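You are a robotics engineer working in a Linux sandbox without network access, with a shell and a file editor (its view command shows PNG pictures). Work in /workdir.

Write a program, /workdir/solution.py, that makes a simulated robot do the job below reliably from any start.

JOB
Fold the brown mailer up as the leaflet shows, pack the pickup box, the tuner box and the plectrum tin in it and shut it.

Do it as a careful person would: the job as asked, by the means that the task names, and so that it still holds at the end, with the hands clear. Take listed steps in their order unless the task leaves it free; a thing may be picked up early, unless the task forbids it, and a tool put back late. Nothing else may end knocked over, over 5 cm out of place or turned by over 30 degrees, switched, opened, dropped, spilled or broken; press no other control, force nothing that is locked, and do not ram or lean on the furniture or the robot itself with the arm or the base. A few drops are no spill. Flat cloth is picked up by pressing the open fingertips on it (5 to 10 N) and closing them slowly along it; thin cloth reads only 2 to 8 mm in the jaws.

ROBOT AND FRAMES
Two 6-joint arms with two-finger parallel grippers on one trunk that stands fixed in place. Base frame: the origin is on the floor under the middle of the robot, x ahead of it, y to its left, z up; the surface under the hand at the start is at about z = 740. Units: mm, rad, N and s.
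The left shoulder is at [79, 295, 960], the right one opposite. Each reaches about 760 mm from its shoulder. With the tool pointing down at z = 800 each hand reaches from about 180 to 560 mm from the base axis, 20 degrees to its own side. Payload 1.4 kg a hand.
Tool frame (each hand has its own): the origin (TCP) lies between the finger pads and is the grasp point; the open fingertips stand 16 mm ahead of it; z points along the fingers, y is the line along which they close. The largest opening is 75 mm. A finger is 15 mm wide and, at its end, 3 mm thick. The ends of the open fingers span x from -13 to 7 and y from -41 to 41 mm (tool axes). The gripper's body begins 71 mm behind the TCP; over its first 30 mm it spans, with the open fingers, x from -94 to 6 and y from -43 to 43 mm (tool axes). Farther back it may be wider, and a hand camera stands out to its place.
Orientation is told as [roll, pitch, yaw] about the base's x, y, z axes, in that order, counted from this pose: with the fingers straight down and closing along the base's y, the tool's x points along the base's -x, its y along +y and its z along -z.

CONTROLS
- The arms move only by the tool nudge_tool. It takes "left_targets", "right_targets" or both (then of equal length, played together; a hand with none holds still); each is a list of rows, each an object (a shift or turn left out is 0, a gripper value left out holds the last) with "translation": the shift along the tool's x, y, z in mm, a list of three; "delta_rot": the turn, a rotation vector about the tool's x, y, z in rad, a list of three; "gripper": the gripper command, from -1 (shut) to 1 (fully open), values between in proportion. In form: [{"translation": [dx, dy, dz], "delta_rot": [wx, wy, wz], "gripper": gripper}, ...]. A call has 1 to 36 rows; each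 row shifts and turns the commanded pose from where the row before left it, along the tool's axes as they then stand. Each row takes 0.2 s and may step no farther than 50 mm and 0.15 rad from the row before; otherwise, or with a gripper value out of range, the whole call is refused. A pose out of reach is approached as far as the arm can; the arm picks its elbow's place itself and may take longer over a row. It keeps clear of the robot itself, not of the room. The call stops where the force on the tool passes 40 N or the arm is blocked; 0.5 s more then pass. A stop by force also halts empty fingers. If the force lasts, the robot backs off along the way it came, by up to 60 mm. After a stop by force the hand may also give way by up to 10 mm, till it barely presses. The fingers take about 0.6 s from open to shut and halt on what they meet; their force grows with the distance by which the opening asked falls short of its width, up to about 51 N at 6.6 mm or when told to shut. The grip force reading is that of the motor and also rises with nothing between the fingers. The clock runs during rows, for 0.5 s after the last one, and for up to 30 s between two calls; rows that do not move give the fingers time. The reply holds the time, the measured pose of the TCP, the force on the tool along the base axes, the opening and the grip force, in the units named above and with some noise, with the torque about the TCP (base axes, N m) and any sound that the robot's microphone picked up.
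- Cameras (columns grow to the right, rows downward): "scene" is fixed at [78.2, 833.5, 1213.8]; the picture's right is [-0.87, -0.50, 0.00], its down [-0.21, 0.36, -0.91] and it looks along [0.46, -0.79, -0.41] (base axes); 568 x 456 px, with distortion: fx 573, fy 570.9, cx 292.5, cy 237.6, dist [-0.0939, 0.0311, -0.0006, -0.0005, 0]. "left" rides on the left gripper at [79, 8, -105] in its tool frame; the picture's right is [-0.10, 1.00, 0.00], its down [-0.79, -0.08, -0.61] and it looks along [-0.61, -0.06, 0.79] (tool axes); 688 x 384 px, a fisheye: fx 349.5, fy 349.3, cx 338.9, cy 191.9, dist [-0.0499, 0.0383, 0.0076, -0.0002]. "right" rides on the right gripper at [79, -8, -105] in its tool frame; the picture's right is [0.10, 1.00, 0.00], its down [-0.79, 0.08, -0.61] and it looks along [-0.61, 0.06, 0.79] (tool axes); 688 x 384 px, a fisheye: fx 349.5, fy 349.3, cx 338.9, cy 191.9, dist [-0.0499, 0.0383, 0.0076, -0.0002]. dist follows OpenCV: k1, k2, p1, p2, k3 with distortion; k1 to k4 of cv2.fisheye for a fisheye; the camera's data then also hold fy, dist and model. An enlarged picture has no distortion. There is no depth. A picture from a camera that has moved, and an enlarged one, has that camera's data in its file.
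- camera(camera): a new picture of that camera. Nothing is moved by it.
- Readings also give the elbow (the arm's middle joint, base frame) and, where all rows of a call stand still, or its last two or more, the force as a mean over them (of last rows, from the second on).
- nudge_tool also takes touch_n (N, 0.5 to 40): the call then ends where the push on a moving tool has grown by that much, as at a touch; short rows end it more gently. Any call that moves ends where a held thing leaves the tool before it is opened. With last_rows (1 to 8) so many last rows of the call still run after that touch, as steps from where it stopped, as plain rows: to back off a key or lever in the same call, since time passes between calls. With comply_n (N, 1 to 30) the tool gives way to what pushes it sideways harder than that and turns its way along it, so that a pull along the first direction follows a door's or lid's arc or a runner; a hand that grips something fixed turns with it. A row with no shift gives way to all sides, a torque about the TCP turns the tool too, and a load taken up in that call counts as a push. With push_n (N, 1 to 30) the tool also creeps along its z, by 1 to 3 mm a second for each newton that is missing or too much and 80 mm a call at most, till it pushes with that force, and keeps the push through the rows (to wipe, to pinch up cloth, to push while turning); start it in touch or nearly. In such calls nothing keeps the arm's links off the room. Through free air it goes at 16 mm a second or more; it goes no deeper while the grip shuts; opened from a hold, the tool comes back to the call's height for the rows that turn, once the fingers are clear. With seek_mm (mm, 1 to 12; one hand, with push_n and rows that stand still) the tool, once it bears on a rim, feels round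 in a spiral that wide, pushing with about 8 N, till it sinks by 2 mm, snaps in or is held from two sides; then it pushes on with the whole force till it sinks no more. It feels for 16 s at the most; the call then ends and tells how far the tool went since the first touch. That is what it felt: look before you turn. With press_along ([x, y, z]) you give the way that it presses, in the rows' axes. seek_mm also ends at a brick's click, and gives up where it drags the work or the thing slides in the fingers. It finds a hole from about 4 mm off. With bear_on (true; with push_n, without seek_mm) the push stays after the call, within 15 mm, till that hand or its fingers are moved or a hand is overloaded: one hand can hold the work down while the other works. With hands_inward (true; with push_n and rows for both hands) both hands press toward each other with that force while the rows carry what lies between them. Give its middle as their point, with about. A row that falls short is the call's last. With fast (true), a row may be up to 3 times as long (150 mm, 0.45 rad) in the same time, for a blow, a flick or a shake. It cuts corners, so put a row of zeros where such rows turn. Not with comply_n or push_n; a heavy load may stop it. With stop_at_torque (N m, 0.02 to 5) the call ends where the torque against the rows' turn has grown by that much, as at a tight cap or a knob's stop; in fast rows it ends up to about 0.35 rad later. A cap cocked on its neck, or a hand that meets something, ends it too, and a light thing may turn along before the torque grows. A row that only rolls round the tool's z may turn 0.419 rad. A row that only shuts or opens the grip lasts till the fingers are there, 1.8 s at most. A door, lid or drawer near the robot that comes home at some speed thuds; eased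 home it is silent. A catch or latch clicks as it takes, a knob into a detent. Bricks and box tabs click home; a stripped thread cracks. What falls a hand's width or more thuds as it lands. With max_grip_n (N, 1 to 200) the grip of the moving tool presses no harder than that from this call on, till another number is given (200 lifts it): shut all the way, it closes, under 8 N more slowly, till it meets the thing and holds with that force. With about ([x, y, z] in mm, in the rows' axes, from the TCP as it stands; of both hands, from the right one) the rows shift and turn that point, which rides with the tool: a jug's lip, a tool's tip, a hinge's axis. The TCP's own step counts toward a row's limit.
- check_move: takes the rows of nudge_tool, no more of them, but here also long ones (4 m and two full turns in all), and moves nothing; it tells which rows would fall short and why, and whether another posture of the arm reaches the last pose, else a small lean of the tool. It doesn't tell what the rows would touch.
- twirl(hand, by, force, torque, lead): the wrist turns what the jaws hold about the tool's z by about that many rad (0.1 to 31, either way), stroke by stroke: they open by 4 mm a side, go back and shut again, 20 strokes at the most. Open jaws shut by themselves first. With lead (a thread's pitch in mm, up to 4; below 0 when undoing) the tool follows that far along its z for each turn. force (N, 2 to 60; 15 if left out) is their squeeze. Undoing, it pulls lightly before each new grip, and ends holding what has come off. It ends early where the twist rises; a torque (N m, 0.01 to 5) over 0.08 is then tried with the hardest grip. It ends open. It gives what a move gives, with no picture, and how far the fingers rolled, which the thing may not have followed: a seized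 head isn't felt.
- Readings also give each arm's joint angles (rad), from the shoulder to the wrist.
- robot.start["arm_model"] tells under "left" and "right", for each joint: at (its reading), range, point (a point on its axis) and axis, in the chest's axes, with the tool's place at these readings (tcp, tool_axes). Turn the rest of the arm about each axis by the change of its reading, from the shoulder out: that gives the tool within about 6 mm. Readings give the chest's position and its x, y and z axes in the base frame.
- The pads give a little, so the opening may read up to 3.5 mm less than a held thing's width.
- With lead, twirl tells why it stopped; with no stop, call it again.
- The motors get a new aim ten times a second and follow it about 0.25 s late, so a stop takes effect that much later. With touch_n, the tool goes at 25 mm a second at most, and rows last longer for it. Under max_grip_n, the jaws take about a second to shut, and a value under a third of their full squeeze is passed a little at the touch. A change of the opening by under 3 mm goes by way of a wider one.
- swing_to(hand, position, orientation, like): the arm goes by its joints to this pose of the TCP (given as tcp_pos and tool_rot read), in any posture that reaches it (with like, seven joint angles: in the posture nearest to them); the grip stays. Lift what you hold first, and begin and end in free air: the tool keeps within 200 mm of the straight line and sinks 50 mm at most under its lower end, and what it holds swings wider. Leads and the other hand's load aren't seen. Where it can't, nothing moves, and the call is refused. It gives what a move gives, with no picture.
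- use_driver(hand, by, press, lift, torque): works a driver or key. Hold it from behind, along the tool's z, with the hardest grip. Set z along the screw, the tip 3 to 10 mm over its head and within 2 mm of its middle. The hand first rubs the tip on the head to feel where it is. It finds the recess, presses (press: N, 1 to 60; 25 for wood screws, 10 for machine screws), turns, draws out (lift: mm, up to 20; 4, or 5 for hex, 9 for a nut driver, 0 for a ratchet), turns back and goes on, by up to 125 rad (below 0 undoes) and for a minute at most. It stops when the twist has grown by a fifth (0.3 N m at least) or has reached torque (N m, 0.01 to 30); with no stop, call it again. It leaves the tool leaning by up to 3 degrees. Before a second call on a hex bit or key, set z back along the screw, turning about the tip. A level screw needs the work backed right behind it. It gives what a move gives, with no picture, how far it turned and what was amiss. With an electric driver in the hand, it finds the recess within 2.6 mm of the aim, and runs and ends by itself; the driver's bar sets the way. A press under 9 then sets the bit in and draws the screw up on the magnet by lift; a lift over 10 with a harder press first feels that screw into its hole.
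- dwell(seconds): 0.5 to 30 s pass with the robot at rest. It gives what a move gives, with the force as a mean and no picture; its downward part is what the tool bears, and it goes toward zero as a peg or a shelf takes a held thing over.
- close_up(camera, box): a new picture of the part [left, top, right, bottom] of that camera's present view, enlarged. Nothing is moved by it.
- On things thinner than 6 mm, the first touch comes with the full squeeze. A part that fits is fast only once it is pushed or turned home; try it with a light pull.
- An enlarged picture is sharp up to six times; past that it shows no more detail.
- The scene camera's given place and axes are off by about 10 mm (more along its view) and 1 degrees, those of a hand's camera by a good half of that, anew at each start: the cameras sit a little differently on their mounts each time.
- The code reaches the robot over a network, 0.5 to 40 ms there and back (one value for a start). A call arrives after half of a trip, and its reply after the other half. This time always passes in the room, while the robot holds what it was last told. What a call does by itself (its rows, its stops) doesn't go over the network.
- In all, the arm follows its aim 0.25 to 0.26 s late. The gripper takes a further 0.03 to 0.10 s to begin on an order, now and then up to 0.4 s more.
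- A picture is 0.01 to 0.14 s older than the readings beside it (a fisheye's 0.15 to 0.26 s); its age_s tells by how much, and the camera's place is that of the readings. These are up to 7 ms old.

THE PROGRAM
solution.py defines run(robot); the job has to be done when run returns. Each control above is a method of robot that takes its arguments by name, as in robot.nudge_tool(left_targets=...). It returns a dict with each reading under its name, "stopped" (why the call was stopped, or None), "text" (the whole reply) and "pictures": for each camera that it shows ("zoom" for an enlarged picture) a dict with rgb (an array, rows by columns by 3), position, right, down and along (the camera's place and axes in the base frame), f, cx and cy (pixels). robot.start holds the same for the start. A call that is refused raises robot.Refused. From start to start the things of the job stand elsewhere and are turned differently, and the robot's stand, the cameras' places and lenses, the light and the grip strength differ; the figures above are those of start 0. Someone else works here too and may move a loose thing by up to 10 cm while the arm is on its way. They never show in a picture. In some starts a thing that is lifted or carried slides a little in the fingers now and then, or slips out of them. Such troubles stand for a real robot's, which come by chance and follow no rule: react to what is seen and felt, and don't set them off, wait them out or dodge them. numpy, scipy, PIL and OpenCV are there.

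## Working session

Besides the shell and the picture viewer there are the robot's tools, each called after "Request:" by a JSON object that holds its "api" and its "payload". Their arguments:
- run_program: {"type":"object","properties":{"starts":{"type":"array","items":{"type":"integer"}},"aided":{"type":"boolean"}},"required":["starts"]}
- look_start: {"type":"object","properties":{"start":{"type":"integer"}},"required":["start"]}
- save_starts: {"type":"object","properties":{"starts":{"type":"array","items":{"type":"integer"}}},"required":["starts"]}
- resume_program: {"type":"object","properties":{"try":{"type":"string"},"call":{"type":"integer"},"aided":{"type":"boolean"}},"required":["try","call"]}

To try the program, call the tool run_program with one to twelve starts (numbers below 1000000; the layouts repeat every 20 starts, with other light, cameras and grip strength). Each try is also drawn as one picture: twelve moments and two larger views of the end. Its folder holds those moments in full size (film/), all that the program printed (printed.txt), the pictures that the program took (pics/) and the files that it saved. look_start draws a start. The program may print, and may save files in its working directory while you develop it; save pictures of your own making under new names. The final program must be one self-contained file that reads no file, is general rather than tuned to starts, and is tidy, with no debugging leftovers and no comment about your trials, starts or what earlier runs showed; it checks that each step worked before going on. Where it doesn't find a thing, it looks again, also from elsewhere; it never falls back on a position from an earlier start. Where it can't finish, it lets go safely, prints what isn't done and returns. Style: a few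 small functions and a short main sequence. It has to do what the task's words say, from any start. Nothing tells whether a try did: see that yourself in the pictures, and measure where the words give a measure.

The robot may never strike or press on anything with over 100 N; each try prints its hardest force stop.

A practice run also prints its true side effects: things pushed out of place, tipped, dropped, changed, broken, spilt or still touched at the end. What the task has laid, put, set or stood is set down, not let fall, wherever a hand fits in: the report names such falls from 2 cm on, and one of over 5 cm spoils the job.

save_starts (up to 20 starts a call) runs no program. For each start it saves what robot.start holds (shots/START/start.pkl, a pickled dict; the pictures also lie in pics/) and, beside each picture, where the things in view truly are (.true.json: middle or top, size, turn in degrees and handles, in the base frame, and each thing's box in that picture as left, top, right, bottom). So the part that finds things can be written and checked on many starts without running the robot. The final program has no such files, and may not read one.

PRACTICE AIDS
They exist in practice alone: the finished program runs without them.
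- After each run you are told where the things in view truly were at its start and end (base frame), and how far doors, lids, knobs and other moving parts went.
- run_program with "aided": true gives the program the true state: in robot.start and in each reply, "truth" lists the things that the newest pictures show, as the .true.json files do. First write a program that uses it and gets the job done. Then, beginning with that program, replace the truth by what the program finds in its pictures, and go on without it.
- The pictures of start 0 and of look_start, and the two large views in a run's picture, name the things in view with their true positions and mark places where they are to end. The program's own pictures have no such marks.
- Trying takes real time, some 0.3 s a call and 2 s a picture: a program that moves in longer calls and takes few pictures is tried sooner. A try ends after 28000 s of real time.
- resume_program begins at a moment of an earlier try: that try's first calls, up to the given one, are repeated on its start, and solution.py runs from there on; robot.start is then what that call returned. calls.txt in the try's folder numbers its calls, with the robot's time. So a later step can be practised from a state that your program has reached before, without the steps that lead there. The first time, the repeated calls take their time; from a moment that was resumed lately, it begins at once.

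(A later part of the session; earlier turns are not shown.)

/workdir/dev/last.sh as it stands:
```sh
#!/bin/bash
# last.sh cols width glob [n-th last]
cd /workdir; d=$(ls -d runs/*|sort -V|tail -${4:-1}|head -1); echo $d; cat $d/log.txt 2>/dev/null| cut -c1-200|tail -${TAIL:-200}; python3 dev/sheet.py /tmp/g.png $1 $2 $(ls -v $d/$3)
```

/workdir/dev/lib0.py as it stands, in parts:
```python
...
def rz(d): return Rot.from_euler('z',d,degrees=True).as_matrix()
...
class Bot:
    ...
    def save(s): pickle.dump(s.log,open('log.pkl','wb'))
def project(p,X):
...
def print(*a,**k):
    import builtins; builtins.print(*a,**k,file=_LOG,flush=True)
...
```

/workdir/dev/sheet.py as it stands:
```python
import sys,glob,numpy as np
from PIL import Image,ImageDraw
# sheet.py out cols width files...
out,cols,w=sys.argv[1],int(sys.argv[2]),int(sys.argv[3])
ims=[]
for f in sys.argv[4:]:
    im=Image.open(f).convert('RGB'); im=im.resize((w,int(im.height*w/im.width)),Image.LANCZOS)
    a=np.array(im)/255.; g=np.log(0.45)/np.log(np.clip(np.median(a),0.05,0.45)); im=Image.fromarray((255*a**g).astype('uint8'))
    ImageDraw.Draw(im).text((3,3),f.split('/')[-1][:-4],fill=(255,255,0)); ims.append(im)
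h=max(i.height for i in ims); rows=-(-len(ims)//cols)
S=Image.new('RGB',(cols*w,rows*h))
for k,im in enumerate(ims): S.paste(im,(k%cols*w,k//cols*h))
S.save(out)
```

Request:
{"api": "resume_program", "payload": {"try": "010_start4", "call": 52, "aided": true}}

```text
start 4: the program ran to its end; ended at 267 s after 28 calls; force stops 0; side effects: parts mailer is still touched; picture: runs/011_start4/film.png
truly, at the start (base frame, mm): brown mailer middle [350.0, 23.0, 741.0], turned -88.0 degrees; pickup box middle [485.0, 279.0, 749.0], turned 94.0 degrees; brown mailer inside top [354.0, 23.0, 743.0], turned -88.0 degrees; tuner box middle [460.0, -209.0, 748.0], turned -97.0 degrees; plectrum tin middle [578.0, -170.0, 748.0], turned 2.0 degrees; brown mailer right inner wall middle [355.0, -173.0, 741.0], turned to -0.0 degrees (shut 90.0, open 0.0); brown mailer right wall top middle [354.0, -137.0, 741.0], turned to -0.0 degrees (shut 90.0, open 0.0); brown mailer right outer wall middle [353.0, -99.0, 741.0], turned to -0.0 degrees (shut 90.0, open 0.0); red plug middle [383.0, -325.0, 747.0], turned -90.0 degrees; brown mailer right front ear middle [269.0, -87.0, 741.0], turned to -0.0 degrees (shut 90.0, open 0.0); brown mailer right back ear middle [437.0, -82.0, 741.0], turned to 0.0 degrees (shut 90.0, open 0.0); brown mailer left front ear middle [263.0, 128.0, 741.0], turned to -0.0 degrees (shut 90.0, open 0.0); red patch lead middle [284.0, -355.0, 743.0]; brown mailer front wall middle [265.0, 21.0, 741.0], turned to 0.0 degrees (shut 90.0, open 0.0); red plug middle [383.0, -385.0, 747.0], turned -90.0 degrees; brown mailer left outer wall middle [346.0, 146.0, 741.0], turned to -0.0 degrees (shut 90.0, open 0.0)
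truly, at the end (base frame, mm): brown mailer middle [353.0, 17.0, 741.0], turned -88.0 degrees; pickup box middle [485.0, 279.0, 749.0], turned 94.0 degrees; brown mailer inside top [357.0, 17.0, 743.0], turned -88.0 degrees; tuner box middle [460.0, -209.0, 748.0], turned -97.0 degrees; plectrum tin middle [578.0, -170.0, 748.0], turned 2.0 degrees; brown mailer left outer wall middle [348.0, 139.0, 742.0], turned to 0.0 degrees (shut 90.0, open 0.0); brown mailer left wall top middle [346.0, 177.0, 742.0], turned to -0.0 degrees (shut 90.0, open 0.0); brown mailer left back ear middle [432.0, 128.0, 742.0], turned to 0.1 degrees (shut 90.0, open 0.0); brown mailer left front ear middle [265.0, 121.0, 742.0], turned to 0.1 degrees (shut 90.0, open 0.0); brown mailer left inner wall middle [345.0, 213.0, 742.0], turned to -0.0 degrees (shut 90.0, open 0.0); brown mailer right outer wall middle [357.0, -102.0, 756.0], turned to 25.3 degrees (shut 90.0, open 0.0); brown mailer back wall middle [438.0, 20.0, 742.0], turned to 0.0 degrees (shut 90.0, open 0.0); brown mailer front wall middle [268.0, 14.0, 742.0], turned to 0.0 degrees (shut 90.0, open 0.0); brown mailer right wall top middle [359.0, -136.0, 772.0], turned to 5.5 degrees (shut 90.0, open 0.0); brown mailer right inner wall middle [360.0, -165.0, 794.0], turned to 5.4 degrees (shut 90.0, open 0.0); brown mailer right front ear middle [273.0, -94.0, 742.0], turned to 0.0 degrees (shut 90.0, open 0.0)
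truly, parts that move: brown mailer right inner wall turns from 90 (shut) to 0 (open) degrees: -0 at the start, -0 to 20.9 on the way, 5.4 at the end; brown mailer right wall top turns from 90 (shut) to 0 (open) degrees: -0 at the start, -0 to 21.6 on the way, 5.5 at the end; brown mailer right outer wall turns from 90 (shut) to 0 (open) degrees: -0 at the start, -0 to 142.8 on the way, 25.3 at the end; brown mailer right front ear turns from 90 (shut) to 0 (open) degrees: -0 at the start, -0 to -0 on the way, 0 at the end; brown mailer right back ear turns from 90 (shut) to 0 (open) degrees: 0 at the start, 0 to 0 on the way, 0 at the end; brown mailer left front ear turns from 90 (shut) to 0 (open) degrees: -0 at the start, -0 to 0.1 on the way, 0.1 at the end; brown mailer front wall turns from 90 (shut) to 0 (open) degrees: 0 at the start, 0 to 0.1 on the way, 0 at the end; brown mailer left outer wall turns from 90 (shut) to 0 (open) degrees: -0 at the start, -0 to 0.1 on the way, 0 at the end
```

```bash
/workdir/dev/last.sh 4 380 '[abc]*.png'
```

```text
runs/011_start4
[55] l:e3,-4,26 F-2,5,13 w0  rwt=8.2 riw=7.6 row=71.8 @352,19,741,2,0
[56]fold r:e-2,-3,9 F-1,-3,3 w0  rwt=8.2 row=140.4 riw=7.6 @352,19,741,2,0
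[57]back r:e1,-1,1 F-0,1,1 w0  rwt=8.2 row=76.5 riw=7.6 @352,19,741,2,0
[58]fold r:e-2,-3,8 F-2,-6,6 w0  row=141.0 rwt=8.1 riw=7.6 @352,19,741,2,0
[59]back r:e2,1,4 F0,-0,1 w0  rwt=8.1 row=79.0 riw=7.6 @352,19,741,2,0
[60]fold r:e-0,-4,9 F-2,-4,5 w0  row=140.4 rwt=8.1 riw=7.6 @352,19,741,2,0
[61]wait30 r:e-0,-4,9 F-1,-4,4 w0  row=140.5 rwt=8.1 riw=7.6 @352,18,741,2,0
[62]back r:e-0,-1,1 F1,-1,1 w0  rwt=8.1 row=83.3 riw=7.6 @352,18,741,2,0
[63]fold r:e-1,-4,8 F-2,-5,5 w0  row=140.6 rwt=8.1 riw=7.6 @352,18,741,2,0
[64]fold r:e-0,-10,30 F-3,-13,19 w0  rwt=8.1 row=142.4 riw=7.6 @352,18,741,2,0
[65]fold r:e-0,-9,43 F-3,-16,25 w0  rwt=8.1 row=142.8 riw=7.6 @352,18,741,2,0
[67] r:e-0,-4,9 F2,-3,4 w0  rwt=8.1 row=140.6 riw=7.5 @352,18,741,2,0
[68]back r:e0,-1,2 F-0,0,1 w0  rwt=8.1 row=84.5 riw=7.5 @352,18,741,2,0
[70] r:e-1,1,1 F0,1,-1 w0  riw=7.5 rwt=8.1 row=84.5 @352,18,741,2,0
[71]over r:e1,0,3 F1,0,0 w0  riw=7.5 rwt=8.1 row=84.5 @352,18,741,2,0
[72]rev70 r:e-1,1,0 F1,1,-0 w0  riw=6.3 rwt=6.7 row=62.0 @353,18,741,2,0
[73]rel r:e0,-2,2 F-0,-1,-0 w0  riw=6.3 rwt=6.7 row=65.9 @353,18,741,2,0
[74]rev50 r:e-1,2,0 F0,-0,-0 w0  riw=6.2 rwt=6.4 row=43.1 @353,18,741,2,0
[75]rel r:e-1,-2,3 F-1,-0,-1 w0  riw=6.2 rwt=6.4 row=64.6 @353,18,741,2,0
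[76]rev30 r:e1,2,2 F1,1,-0 w0  riw=5.7 rwt=5.8 row=24.1 @353,17,741,2,0
[77]rel r:e-0,-0,3 F-1,-2,-0 w0  rwt=5.8 riw=5.7 row=46.5 @353,17,741,2,0
[78]rev10 r:e2,1,3 F1,1,0 w0  riw=5.4 rwt=5.5 row=4.5 @353,17,741,2,0
[79]rel r:e0,-1,0 F-1,-2,-0 w0  row=25.3 rwt=5.5 riw=5.4 @353,17,741,2,0
```

View /tmp/g.png

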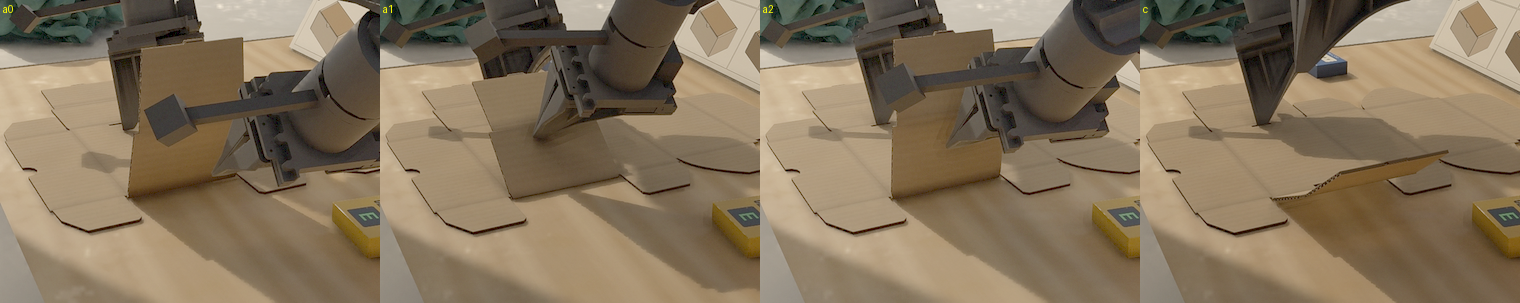

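```bash
cd /workdir
cat > /tmp/r.py <<'EOF'
import os; os.chdir('/tmp'); exec(open('/workdir/dev/lib0.py').read()); os.chdir('/workdir')
import json
x,y=np.meshgrid(np.arange(800,50,-2.),np.arange(500,-500,-2.),indexing='ij')
X=np.stack([x.ravel(),y.ravel(),740+0*x.ravel()],1)
out=[]
for s in range(20):
    p=pickle.load(open(f'shots/{s}/start.pkl','rb'))['pictures']['scene']
    m=project(p,X); m[(X-p['position'])@p['along']<0.6*np.linalg.norm(X-p['position'],axis=1)]=-9
    m=m.reshape(*x.shape,2).astype('f4')
    o=cv2.remap(p['rgb'],m[...,0],m[...,1],cv2.INTER_LINEAR)
    for xx in (130,370): cv2.line(o,(0,(800-xx)//2),(500,(800-xx)//2),(0,255,0),1)
    cv2.line(o,(250,0),(250,375),(0,255,0),1)
    Image.fromarray(o).save(f'/tmp/m{s}.png')
EOF
python3 /tmp/r.py; python3 dev/sheet.py /tmp/t.png 5 380 $(ls -v /tmp/m[0-9]*.png)
```

```text
(no output)
```

View /tmp/t.png

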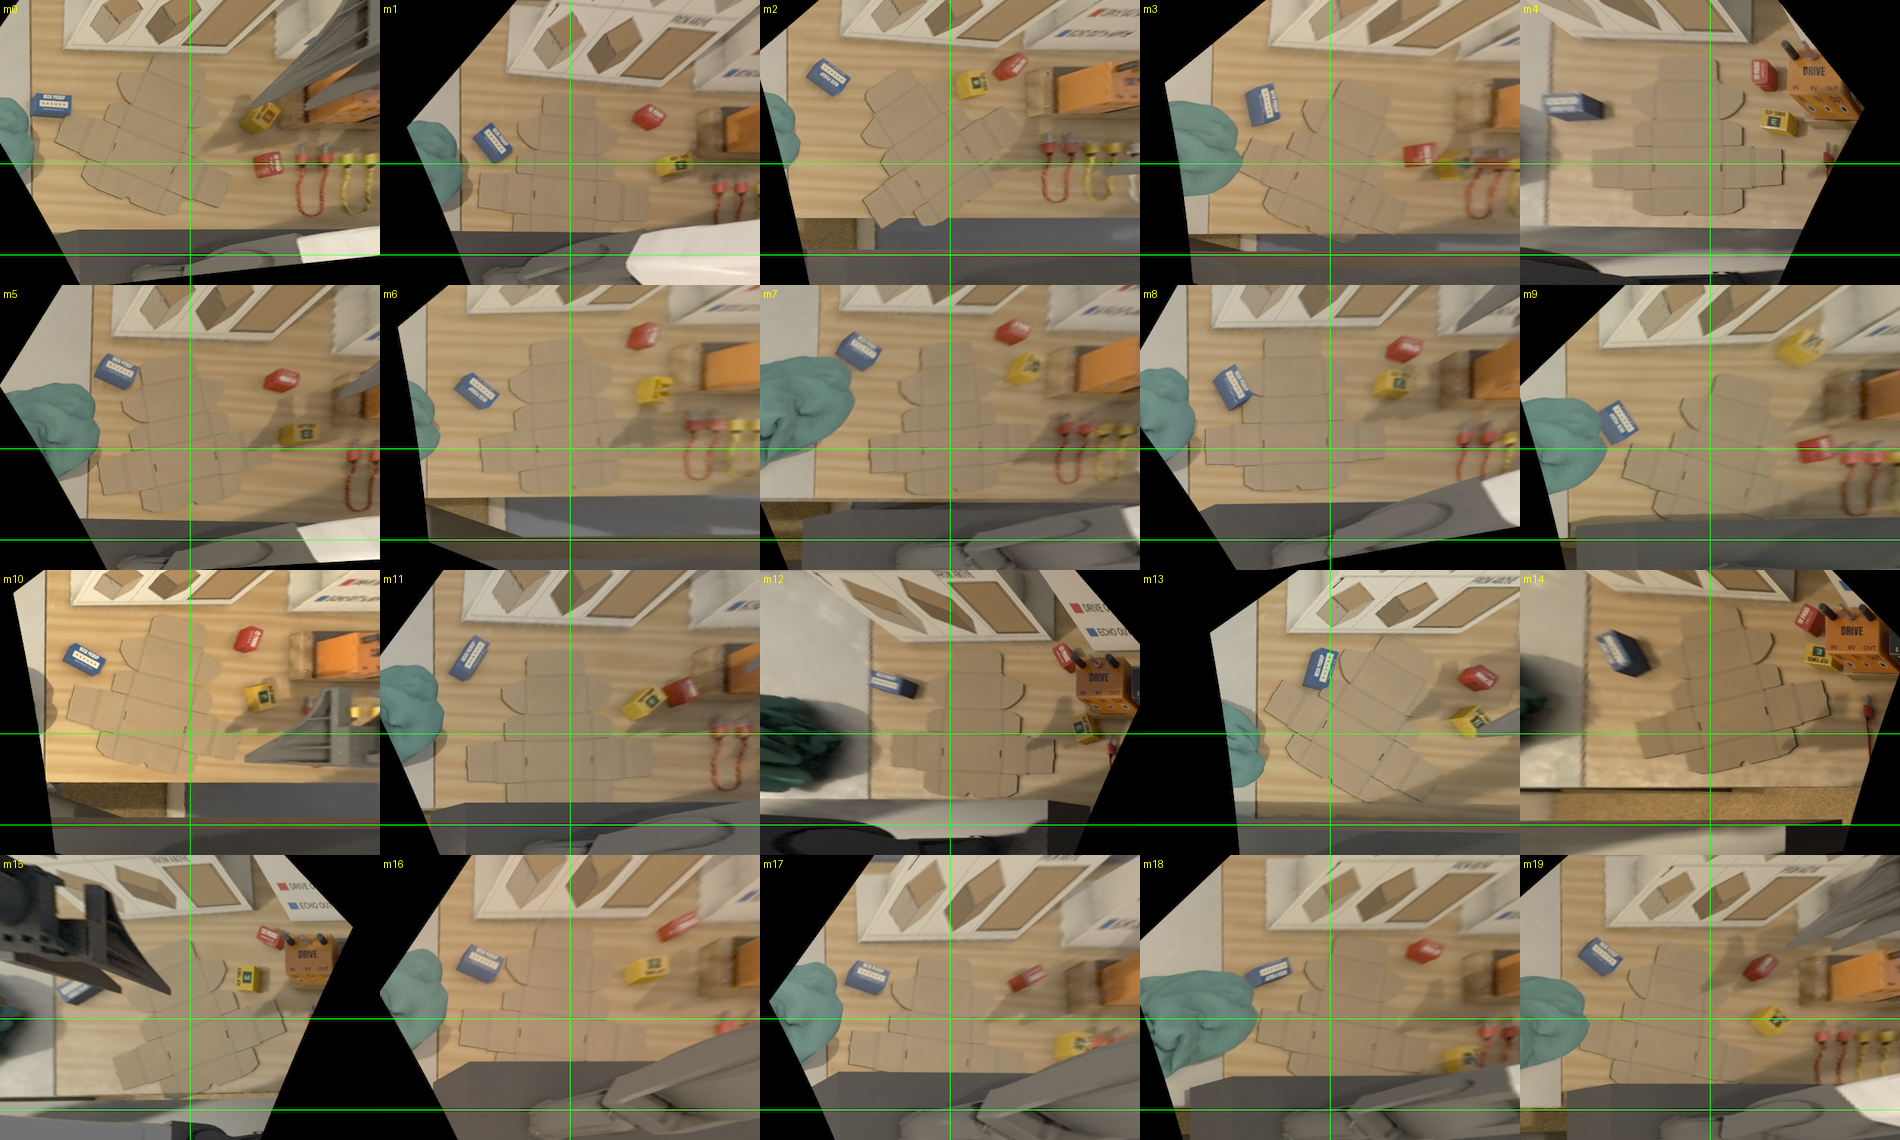

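```bash
cd /workdir; cat > /tmp/r.py <<'EOF'
import os; os.chdir('/tmp'); exec(open('/workdir/dev/lib0.py').read()); os.chdir('/workdir'); del print
from scipy.optimize import minimize
from scipy.ndimage import map_coordinates, gaussian_filter
L=pickle.load(open('runs/005_start0/log.pkl','rb'))
P=[l for l in L if l[0]=='pic']
T={}
for l in P: T.update(l[2])
a=np.array(T['left inner wall']['centre'])-T['right inner wall']['centre']; yaw=np.degrees(np.arctan2(a[1],a[0]))-90; print(yaw)
B=rz(yaw); c=np.array([378.3,130.7,740])
for n in ['lid','tuck flap','left lid wing']: print(n,{k:(np.array(T[n][k]).reshape(-1,3)-c)@B for k in('centre','pivot','handles') if k in T[n]})
segs=[((51.5,-80),(51.5,80)),((-51.5,-80),(-51.5,80)),((119.5,-70),(119.5,70))]
for s in (1,-1): segs+=[((-45,88*s),(-15,88*s)),((45,88*s),(15,88*s)),((60,85*s),(112,85*s)),((-60,85*s),(-112,85*s)),((128,77.5*s),(205,77.5*s)),((-45,159.5*s),(45,159.5*s))]
pts=np.vstack([np.linspace(a,b,40) for a,b in segs]); pts=np.c_[pts,3+0*pts[:,0]]
u,v=np.meshgrid(np.arange(-130,300,.25),np.arange(240,-240,-.25))
G=np.stack([u.ravel(),v.ravel(),3+0*u.ravel()],1)
for i in [0,2,3,4]:
    p=P[i][1]; g=np.log(p['rgb'].astype(float).sum(2)+20)
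    ok=(p['rgb'][...,0]>1.25*p['rgb'][...,2]); ok=cv2.erode(ok.astype('u1'),np.ones((15,15)))
    def W(x,X): 
        X=X@B.T+c-p['position']; return X@Rot.from_rotvec(x[3:]/300).as_matrix().T+x[:3]+p['position']
    def cost(x,f):
        m=project(p,W(x,pts)); return map_coordinates(f,m.T[::-1],order=1).mean()
    f=np.clip(gaussian_filter(g,3)-gaussian_filter(g,9),-.03,.03)*ok
    best=min([(cost(np.array([dx,dy,dz,0,0,r]),f),dx,dy,dz,r) for dx in range(-20,21,3) for dy in range(-20,21,3) for dz in range(-20,21,5) for r in range(-18,19,6)])
    x=np.array([*best[1:4],0,0,best[4]],float)
    for k in range(3): x=minimize(cost,x,args=(f,),method='Nelder-Mead',options=dict(initial_simplex=np.vstack([x,x+3*np.eye(6)]),xatol=.02,fatol=1e-7)).x
    print(i,x,cost(x,f))
    m=project(p,W(x,G)).reshape(*u.shape,2).astype('f4')
    o=cv2.remap(p['rgb'],m[...,0],m[...,1],cv2.INTER_CUBIC); o=np.clip((o.astype(float)-30)*1.9,0,255).astype('u1')
    for uu in range(-120,300,10):
        for vv in range(-230,240,10): cv2.circle(o,((uu+130)*4,(240-vv)*4),3 if uu%50==0 and vv%50==0 else 1,(0,0,255),-1)
    np.save(f'/tmp/r{i}.npy',o)
a=np.load('/tmp/r4.npy')[1100:1920,100:1720]; b=np.load('/tmp/r2.npy')[900:1600,0:1720]
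Image.fromarray(np.vstack([np.load('/tmp/r4.npy')[1100:1920],b])).save('/tmp/t.png')
EOF
python3 /tmp/r.py
```

```text
-22.316596647716693
lid {'centre': array([[169.5,  -0.4,   1. ]]), 'pivot': array([[119.8,  -0.2,   1. ]])}
tuck flap {'centre': array([[249.4,  -0. ,   1. ]]), 'pivot': array([[218.9,   0.5,   1. ]]), 'handles': array([[272.2,  -0.4,   1. ]])}
left lid wing {'centre': array([[168.6, 102. ,   1. ]]), 'pivot': array([[168.1,  76.9,   1. ]]), 'handles': array([[178.2, 128.6,   1. ]])}
0 [-12.8   2.6   5.1   2.8   0.2  15.8] -0.023396222906763985
2 [-4.6 15.8  9.  -7.9  8.8 15.7] -0.023603342913177762
3 [-14.1   2.4  -0.1  -0.2  -1.2  17.4] -0.015495918044910292
4 [-17.2   2.8  -0.5   0.4  -9.5  15.9] -0.012291303381243004
```

View /tmp/t.png

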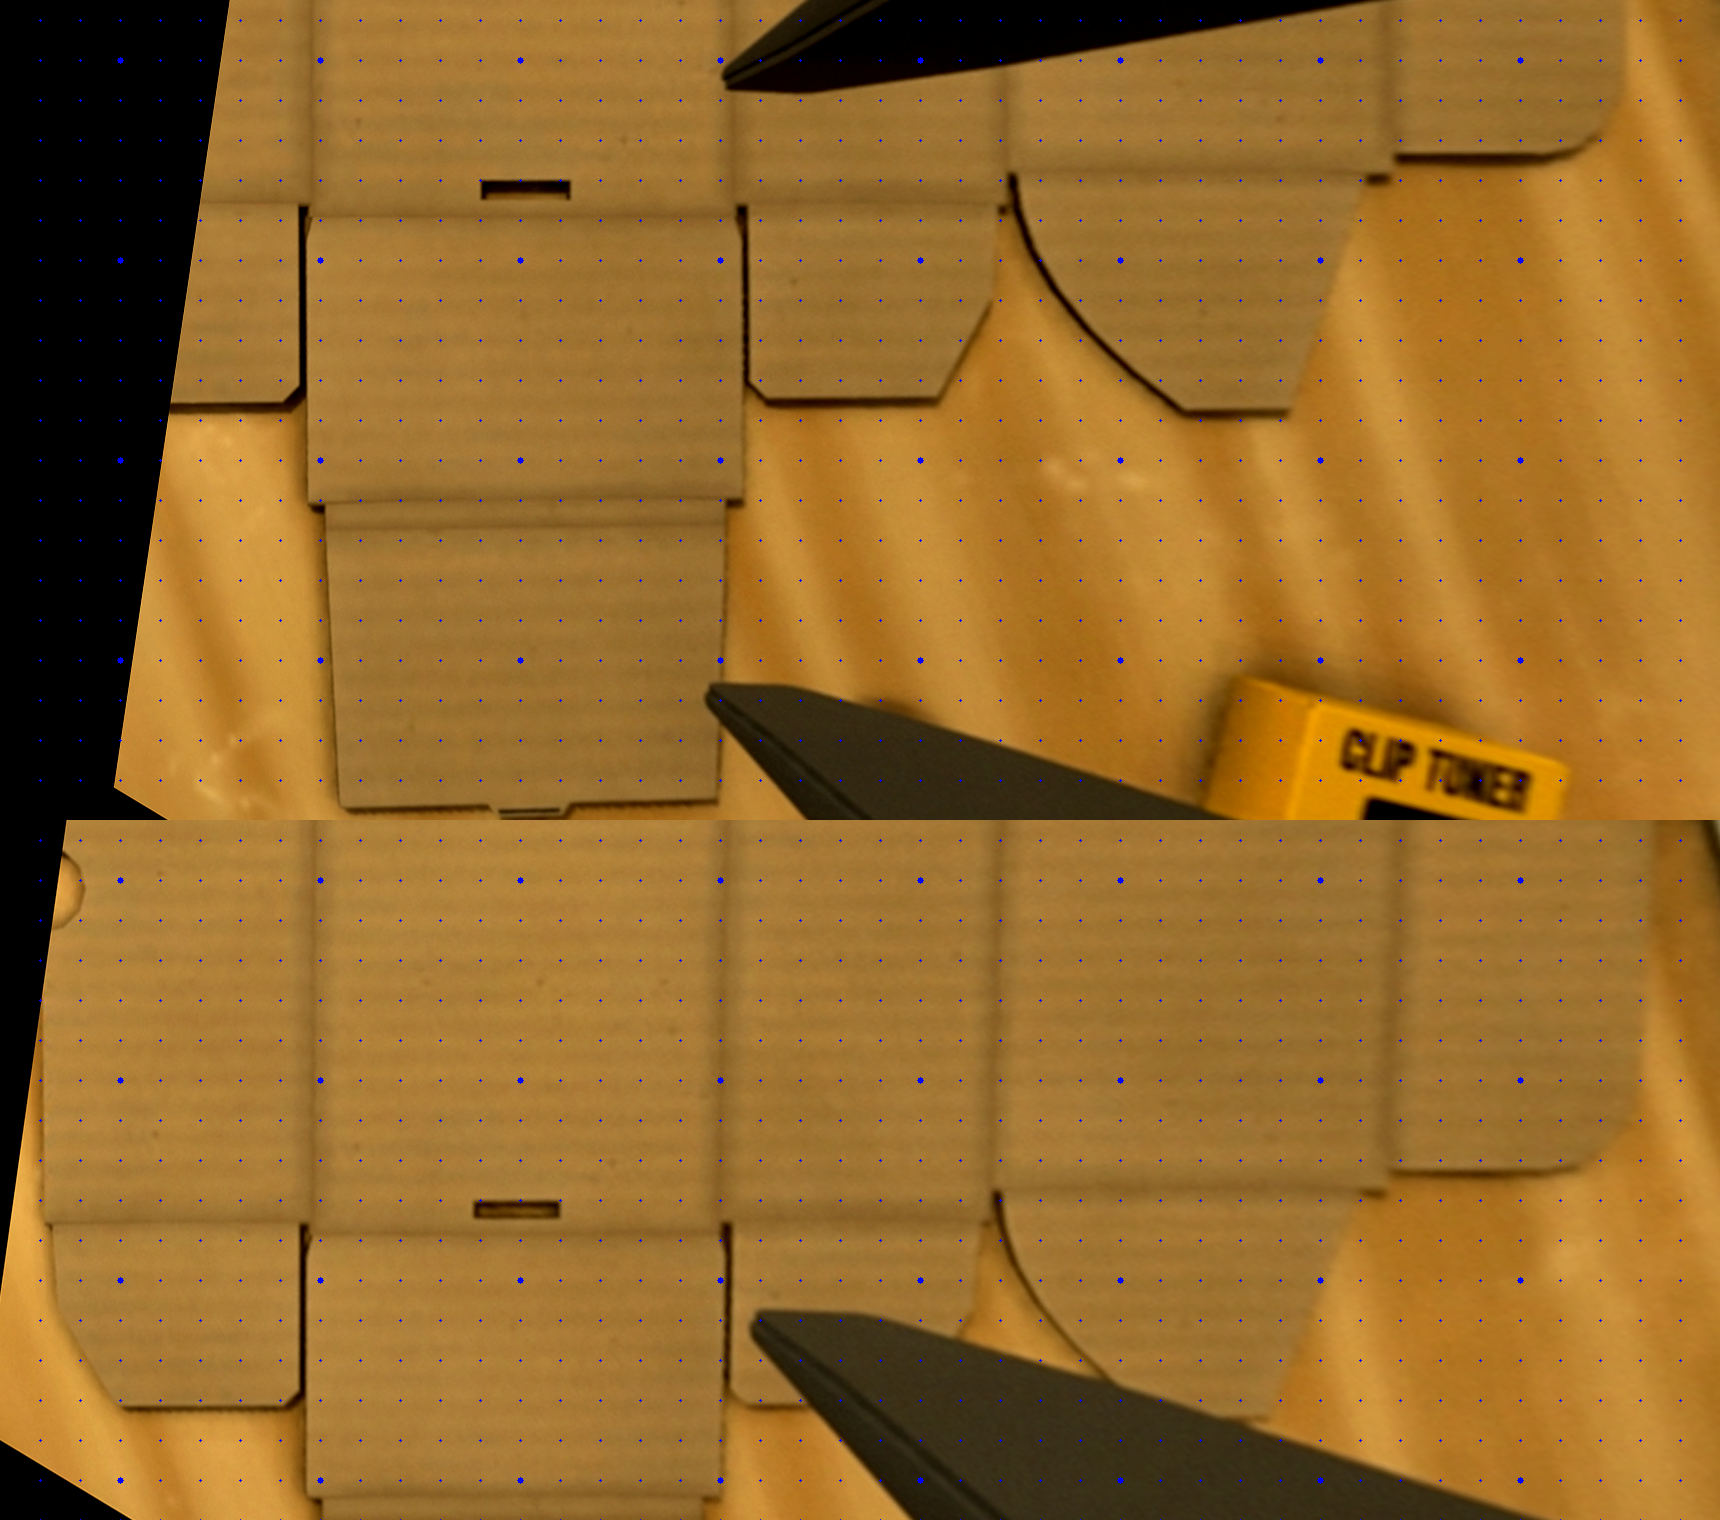

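```bash
cd /workdir; ls; cat dev/lib0.py; cat dev/e3.py; cat dev/last.sh; cat dev/kin.py
```

```text
dev
pics
runs
shots
solution.py
start0
import numpy as np, time, pickle, cv2
from PIL import Image
from scipy.spatial.transform import Rotation as Rot
np.set_printoptions(precision=1,suppress=True,linewidth=160)
R0=np.diag([-1.,1,-1])
def rz(d): return Rot.from_euler('z',d,degrees=True).as_matrix()
def ry(d): return Rot.from_euler('y',d,degrees=True).as_matrix()
def rx(d): return Rot.from_euler('x',d,degrees=True).as_matrix()
class Bot:
    def __init__(s,robot):
        s.robot=robot; s.r=robot.start; s.n=0; s.log=[]
        s.cmd={h:s.pose(h) for h in ('left','right')}
        s.grip={h:s.r[h+'_grip_width']/37.5-1 for h in ('left','right')}
    def pose(s,h):
        return np.array(s.r[h+'_tcp_pos'],float),Rot.from_euler('xyz',s.r[h+'_tool_rot']).as_matrix()@R0
    def show(s,tag=''):
        r=s.r
        print(f"[{s.n}] {tag}",r['time_s'],*[f"| {h[0]} {s.pose(h)[0]} e{s.pose(h)[0]-s.cmd[h][0]} a{np.degrees(Rot.from_matrix(s.pose(h)[1]@s.cmd[h][1].T).as_rotvec())} F{np.array(r[h+'_ft_force'])} w{r[h+'_grip_width']}" for h in s.last],r['stopped'] or '', [l for l in r['text'].split('\n') if 'sound' in l or 'heard' in l] or '')
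    def move(s,step=30,astep=0.12,hold=0,tag='',**kw):
        """left=[(p,R,grip_mm),...]"""
        hands=[h for h in ('left','right') if h in kw]
        W={h:kw.pop(h) for h in hands}
        rows={h:[] for h in hands}
        for i in range(max(len(w) for w in W.values())):
            seg={}
            n=1
            for h in hands:
                p0,Ra=s.cmd[h]
                w=W[h][i] if i<len(W[h]) else (None,None,None)
                w=tuple(w)+(None,)*(3-len(w))
                p=p0 if w[0] is None else np.array(w[0],float); R=Ra if w[1] is None else w[1]
                g=s.grip[h] if w[2] is None else w[2]/37.5-1
                rv=Rot.from_matrix(Ra.T@R).as_rotvec()
                n=max(n,int(np.ceil(np.linalg.norm(p-p0)/step)),int(np.ceil(np.linalg.norm(rv)/astep)))
                seg[h]=(p0,Ra,p,R,rv,s.grip[h],g)
            for h in hands:
                p0,Ra,p,R,rv,g0,g=seg[h]
                for k in range(n):
                    Rk=Ra@Rot.from_rotvec(rv*k/n).as_matrix()
                    rows[h].append({'translation':(Rk.T@(p-p0)/n).tolist(),'delta_rot':(rv/n).tolist(),'gripper':float(np.clip(g0+(g-g0)*(k+1)/n,-1,1))})
                s.cmd[h]=(p,R); s.grip[h]=g
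        for h in hands: rows[h]+=[{'translation':[0,0,0]}]*hold
        s.last=hands
        for i in range(0,len(rows[hands[0]]),36):
            s.r=s.robot.nudge_tool(**{h+'_targets':rows[h][i:i+36] for h in hands},**kw); s.n+=1
            s.log.append(('move',{k:v for k,v in s.r.items() if k not in('pictures','truth')},dict(s.cmd)))
            if s.r['stopped'] or 'out of reach' in s.r['text']:
                s.show(tag); print([l for l in s.r['text'].split('\n') if not l.startswith(('left_','right_','chest','time_s')) and 'joints allow' not in l])
                for h in hands: s.cmd[h]=s.pose(h)
                return False
        s.show(tag)
        return True
    def pic(s,cam,box=None,name=None):
        r=s.robot.camera(camera=cam) if box is None else s.robot.close_up(camera=cam,box=[int(b) for b in box]); s.n+=1
        p=r['pictures'][cam if box is None else 'zoom']
        s.truth={t['name'].replace('brown mailer ',''):t for t in r.get('truth',[])}
        s.log.append(('pic',p,s.truth,{h:s.pose(h) for h in s.cmd}))
        if name: Image.fromarray(p['rgb']).save(name+'.png')
        return p
    def angles(s):
        print('   ',{k:t['now'] for k,t in s.truth.items() if 'now' in t}, [(t['centre'],t['yaw'],t['tilt']) for k,t in s.truth.items() if k=='brown mailer'])
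    def save(s): pickle.dump(s.log,open('log.pkl','wb'))
def project(p,X):
    X=np.atleast_2d(X)-p['position']; x,y,z=X@p['right'],X@p['down'],X@p['along']
    d=p.get('dist'); m=p.get('model')
    if m=='fisheye':
        r=np.hypot(x,y)+1e-9; t=np.arctan2(r,z); k=t*(1+d[0]*t**2+d[1]*t**4+d[2]*t**6+d[3]*t**8)/r; u,v=x*k,y*k
    else:
        u,v=x/z,y/z
        if m=='radial':
            r2=u*u+v*v; k=1+d[0]*r2+d[1]*r2**2+d[4]*r2**3
            u,v=u*k+2*d[2]*u*v+d[3]*(r2+2*u*u),v*k+d[2]*(r2+2*v*v)+2*d[3]*u*v
    return np.stack([p['cx']+p['f']*u,p['cy']+p.get('fy',p['f'])*v],-1)
def zoom(b,X,half,name=None):
    p=b.robot.start['pictures'].get('scene') if not hasattr(b,'sc') else b.sc
    if p is None: p=b.sc=b.pic('scene')
    c=project(p,X)[0]; h=half*p['f']/((np.array(X)-p['position'])@p['along'])
    H,W=p['rgb'].shape[:2]
    return b.pic('scene',[max(0,c[0]-h*1.25),max(0,c[1]-h),min(W,c[0]+h*1.25),min(H,c[1]+h)],name)
def tool(z,y=None,x=None):
    z=np.array(z,float); z/=np.linalg.norm(z)
    if y is not None:
        x=np.cross(y,z)
    x=np.array(x,float); x=x-z*(x@z); x/=np.linalg.norm(x)
    return np.stack([x,np.cross(z,x),z],1)
def tr(b):
    T={t['name'].replace('brown mailer ',''):t for t in b.r.get('truth',[])}
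    print('     ',{''.join(w[0] for w in k.split()):t['now'] for k,t in T.items() if 'now' in t and abs(t['now'])>0.5}, [(t['centre'],t['yaw'],t['tilt']) for k,t in T.items() if k=='brown mailer'])
_LOG=open('log.txt','w')
def print(*a,**k):
    import builtins; builtins.print(*a,**k,file=_LOG,flush=True)
def tr(b):
    T={t['name'].replace('brown mailer ',''):t for t in b.r.get('truth',[])}
    return ' '.join(f"{''.join(w[0] for w in k.split())}={t['now']:.1f}" for k,t in T.items() if 'now' in t and abs(t['now'])>0.5)+''.join(f" @{t['centre'][0]:.0f},{t['centre'][1]:.0f},{t['centre'][2]:.0f},{t['yaw']+90:.0f},{t['tilt']}" for k,t in T.items() if k=='brown mailer')
def _show(s,tag=''):
    r=s.r; f=lambda a:','.join(f'{x:.0f}' for x in a)
    print(f"[{s.n}]{tag}",*[f"{h[0]}:e{f(s.pose(h)[0]-s.cmd[h][0])} F{f(r[h+'_ft_force'])} w{r[h+'_grip_width']:.0f}" for h in s.last],r['stopped'] or '', *[l for l in r['text'].split('\n') if 'sound' in l or 'heard' in l],tr(s))
Bot.show=_show
def resume(b,run,call):
    L=pickle.load(open(f'/workdir/runs/{run}/log.pkl','rb'))
    t=b.r['time_s']
    for l in L:
        if l[0]=='move' and l[1]['time_s']<=t+1e-6: b.cmd=dict(l[2])
    b.n=call
def run(robot):
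    b=Bot(robot); resume(b,'010_start4',52)
    B=rz(2); c=np.array([351,21,740.]); w0=-5
    def W(u,v,w,R,g=None,off=(0,0,16)): # tip pose
        R=B@R; return (c+B@[u,v,w]-R@off,R,g)
    RR,g,off=rx(45)@R0,0,(0,0,16)
    def go(*P,**k): b.move(right=[W(-10,v,w,RR,g,off) for v,w in P],**{'step':15,'hold':1,**k})
    def wait(t): b.r=robot.dwell(seconds=t); b.n+=1; b.show(f'wait{t}')
    def arc(a0,a1,r=58): return [(-88-r*np.cos(t),w0+r*np.sin(t)) for t in np.radians(np.linspace(a0,a1,int(abs(a1-a0)/15)+2))]
    zoom(b,c+B@[0,-100,50],130,'a0')
    b.move(left=[W(0,70,20,rx(-20)@rz(-20)@R0),W(0,82,20,rx(-35)@rz(-20)@R0),W(0,82,-25,rx(-35)@rz(-20)@R0)])
    for k in range(2):
        go(*arc(60,150),tag='fold'); go(*arc(150,45),tag='back')
    go(*arc(60,150),tag='fold'); wait(30); go(*arc(150,45),tag='back')
    go(*arc(60,150),tag='fold'); RR=rx(30)@R0; go(*arc(150,175),tag='fold');go(*arc(175,190),tag='fold'); zoom(b,c+B@[0,-100,50],130,'a1')
    go(*arc(190,150)); RR=rx(45)@R0; go(*arc(150,60),tag='back')
    zoom(b,c+B@[0,-100,50],130,'a2')
    go((-170,100)); RR=R0; go((-170,170),(-50,170),(-50,110),tag='over')
    for a in [70,50,30,10]:
        RR=R0
        go(*arc(110,a,110),tag=f'rev{a}'); go(*arc(a,110,110),tag='rel')
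    zoom(b,c+B@[0,-100,50],130,f'c')
    b.save()
#!/bin/bash
# last.sh cols width glob [n-th last]
cd /workdir; d=$(ls -d runs/*|sort -V|tail -${4:-1}|head -1); echo $d; cat $d/log.txt 2>/dev/null| cut -c1-200|tail -${TAIL:-200}; python3 dev/sheet.py /tmp/g.png $1 $2 $(ls -v $d/$3)
import numpy as np, pickle
from scipy.spatial.transform import Rotation as Rot
J=[0,1,3,4,5,6]
def rod(a,t):
    K=np.array([[0,-a[2],a[1]],[a[2],0,-a[0]],[-a[1],a[0],0]])
    return np.eye(3)+np.sin(t)*K+(1-np.cos(t))*K@K
class Kin:
    def __init__(s,m,chest=(0,0,960)):
        s.at=np.array(m['at'])[J]; s.rng=np.array(m['range'])[J]
        s.pt=np.array(m['point'])[J]+chest; s.ax=np.array(m['axis'])[J]; s.ax/=np.linalg.norm(s.ax,axis=1)[:,None]
        s.tcp=np.array(m['tcp'])+chest; s.R=Rot.from_matrix(np.array(m['tool_axes']).T).as_matrix()
    def fk(s,q,full=False):
        R=np.eye(3); t=np.zeros(3); P=[];A=[];T=[]
        for i in range(6):
            P.append(R@s.pt[i]+t); A.append(R@s.ax[i])
            Ri=rod(s.ax[i],q[i]-s.at[i]); t=t+R@(s.pt[i]-Ri@s.pt[i]); R=R@Ri
            T.append((R,t))
        p=R@s.tcp+t
        if full: return p,R@s.R,np.array(P),np.array(A),T
        return p,R@s.R
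    def ik(s,p,R,q=None,clip=False):
        q=s.at.copy() if q is None else np.array(q,float)
        for it in range(60):
            p1,R1,P,A,_=s.fk(q,True)
            e=np.r_[p-p1,150*Rot.from_matrix(R@R1.T).as_rotvec()]
            if np.linalg.norm(e)<0.05: break
            Jm=np.vstack([np.cross(A,p1-P).T,150*A.T])
            d=np.linalg.solve(Jm.T@Jm+25*np.eye(6),Jm.T@e)
            q=q+d*min(1,0.4/np.abs(d).max())
            if clip: q=np.clip(q,s.rng[:,0],s.rng[:,1])
        margin=np.minimum(q-s.rng[:,0],s.rng[:,1]-q)
        return q,np.linalg.norm(e),margin
if __name__=='__main__':
    np.set_printoptions(precision=3,suppress=True)
    st=pickle.load(open('shots/0/start.pkl','rb'))
    L=pickle.load(open('runs/004_start0/log.pkl','rb'))
    k=Kin(st['arm_model']['left'])
    for l in L:
        if l[0]=='move':
            r=l[1]; p,R=k.fk(np.array(r['left_joint angles'])[J])
            print(p-r['left_tcp_pos'], Rot.from_matrix(R@np.diag([-1,1,-1])).as_euler('xyz')-r['left_tool_rot'])
    for h in ['left','right']:
        k=Kin(st['arm_model'][h]); p,R,P,A,_=k.fk(np.array([0,0,np.pi/2,0,np.pi/2,0]),True); print(p,R,P,A,sep='\n')
```

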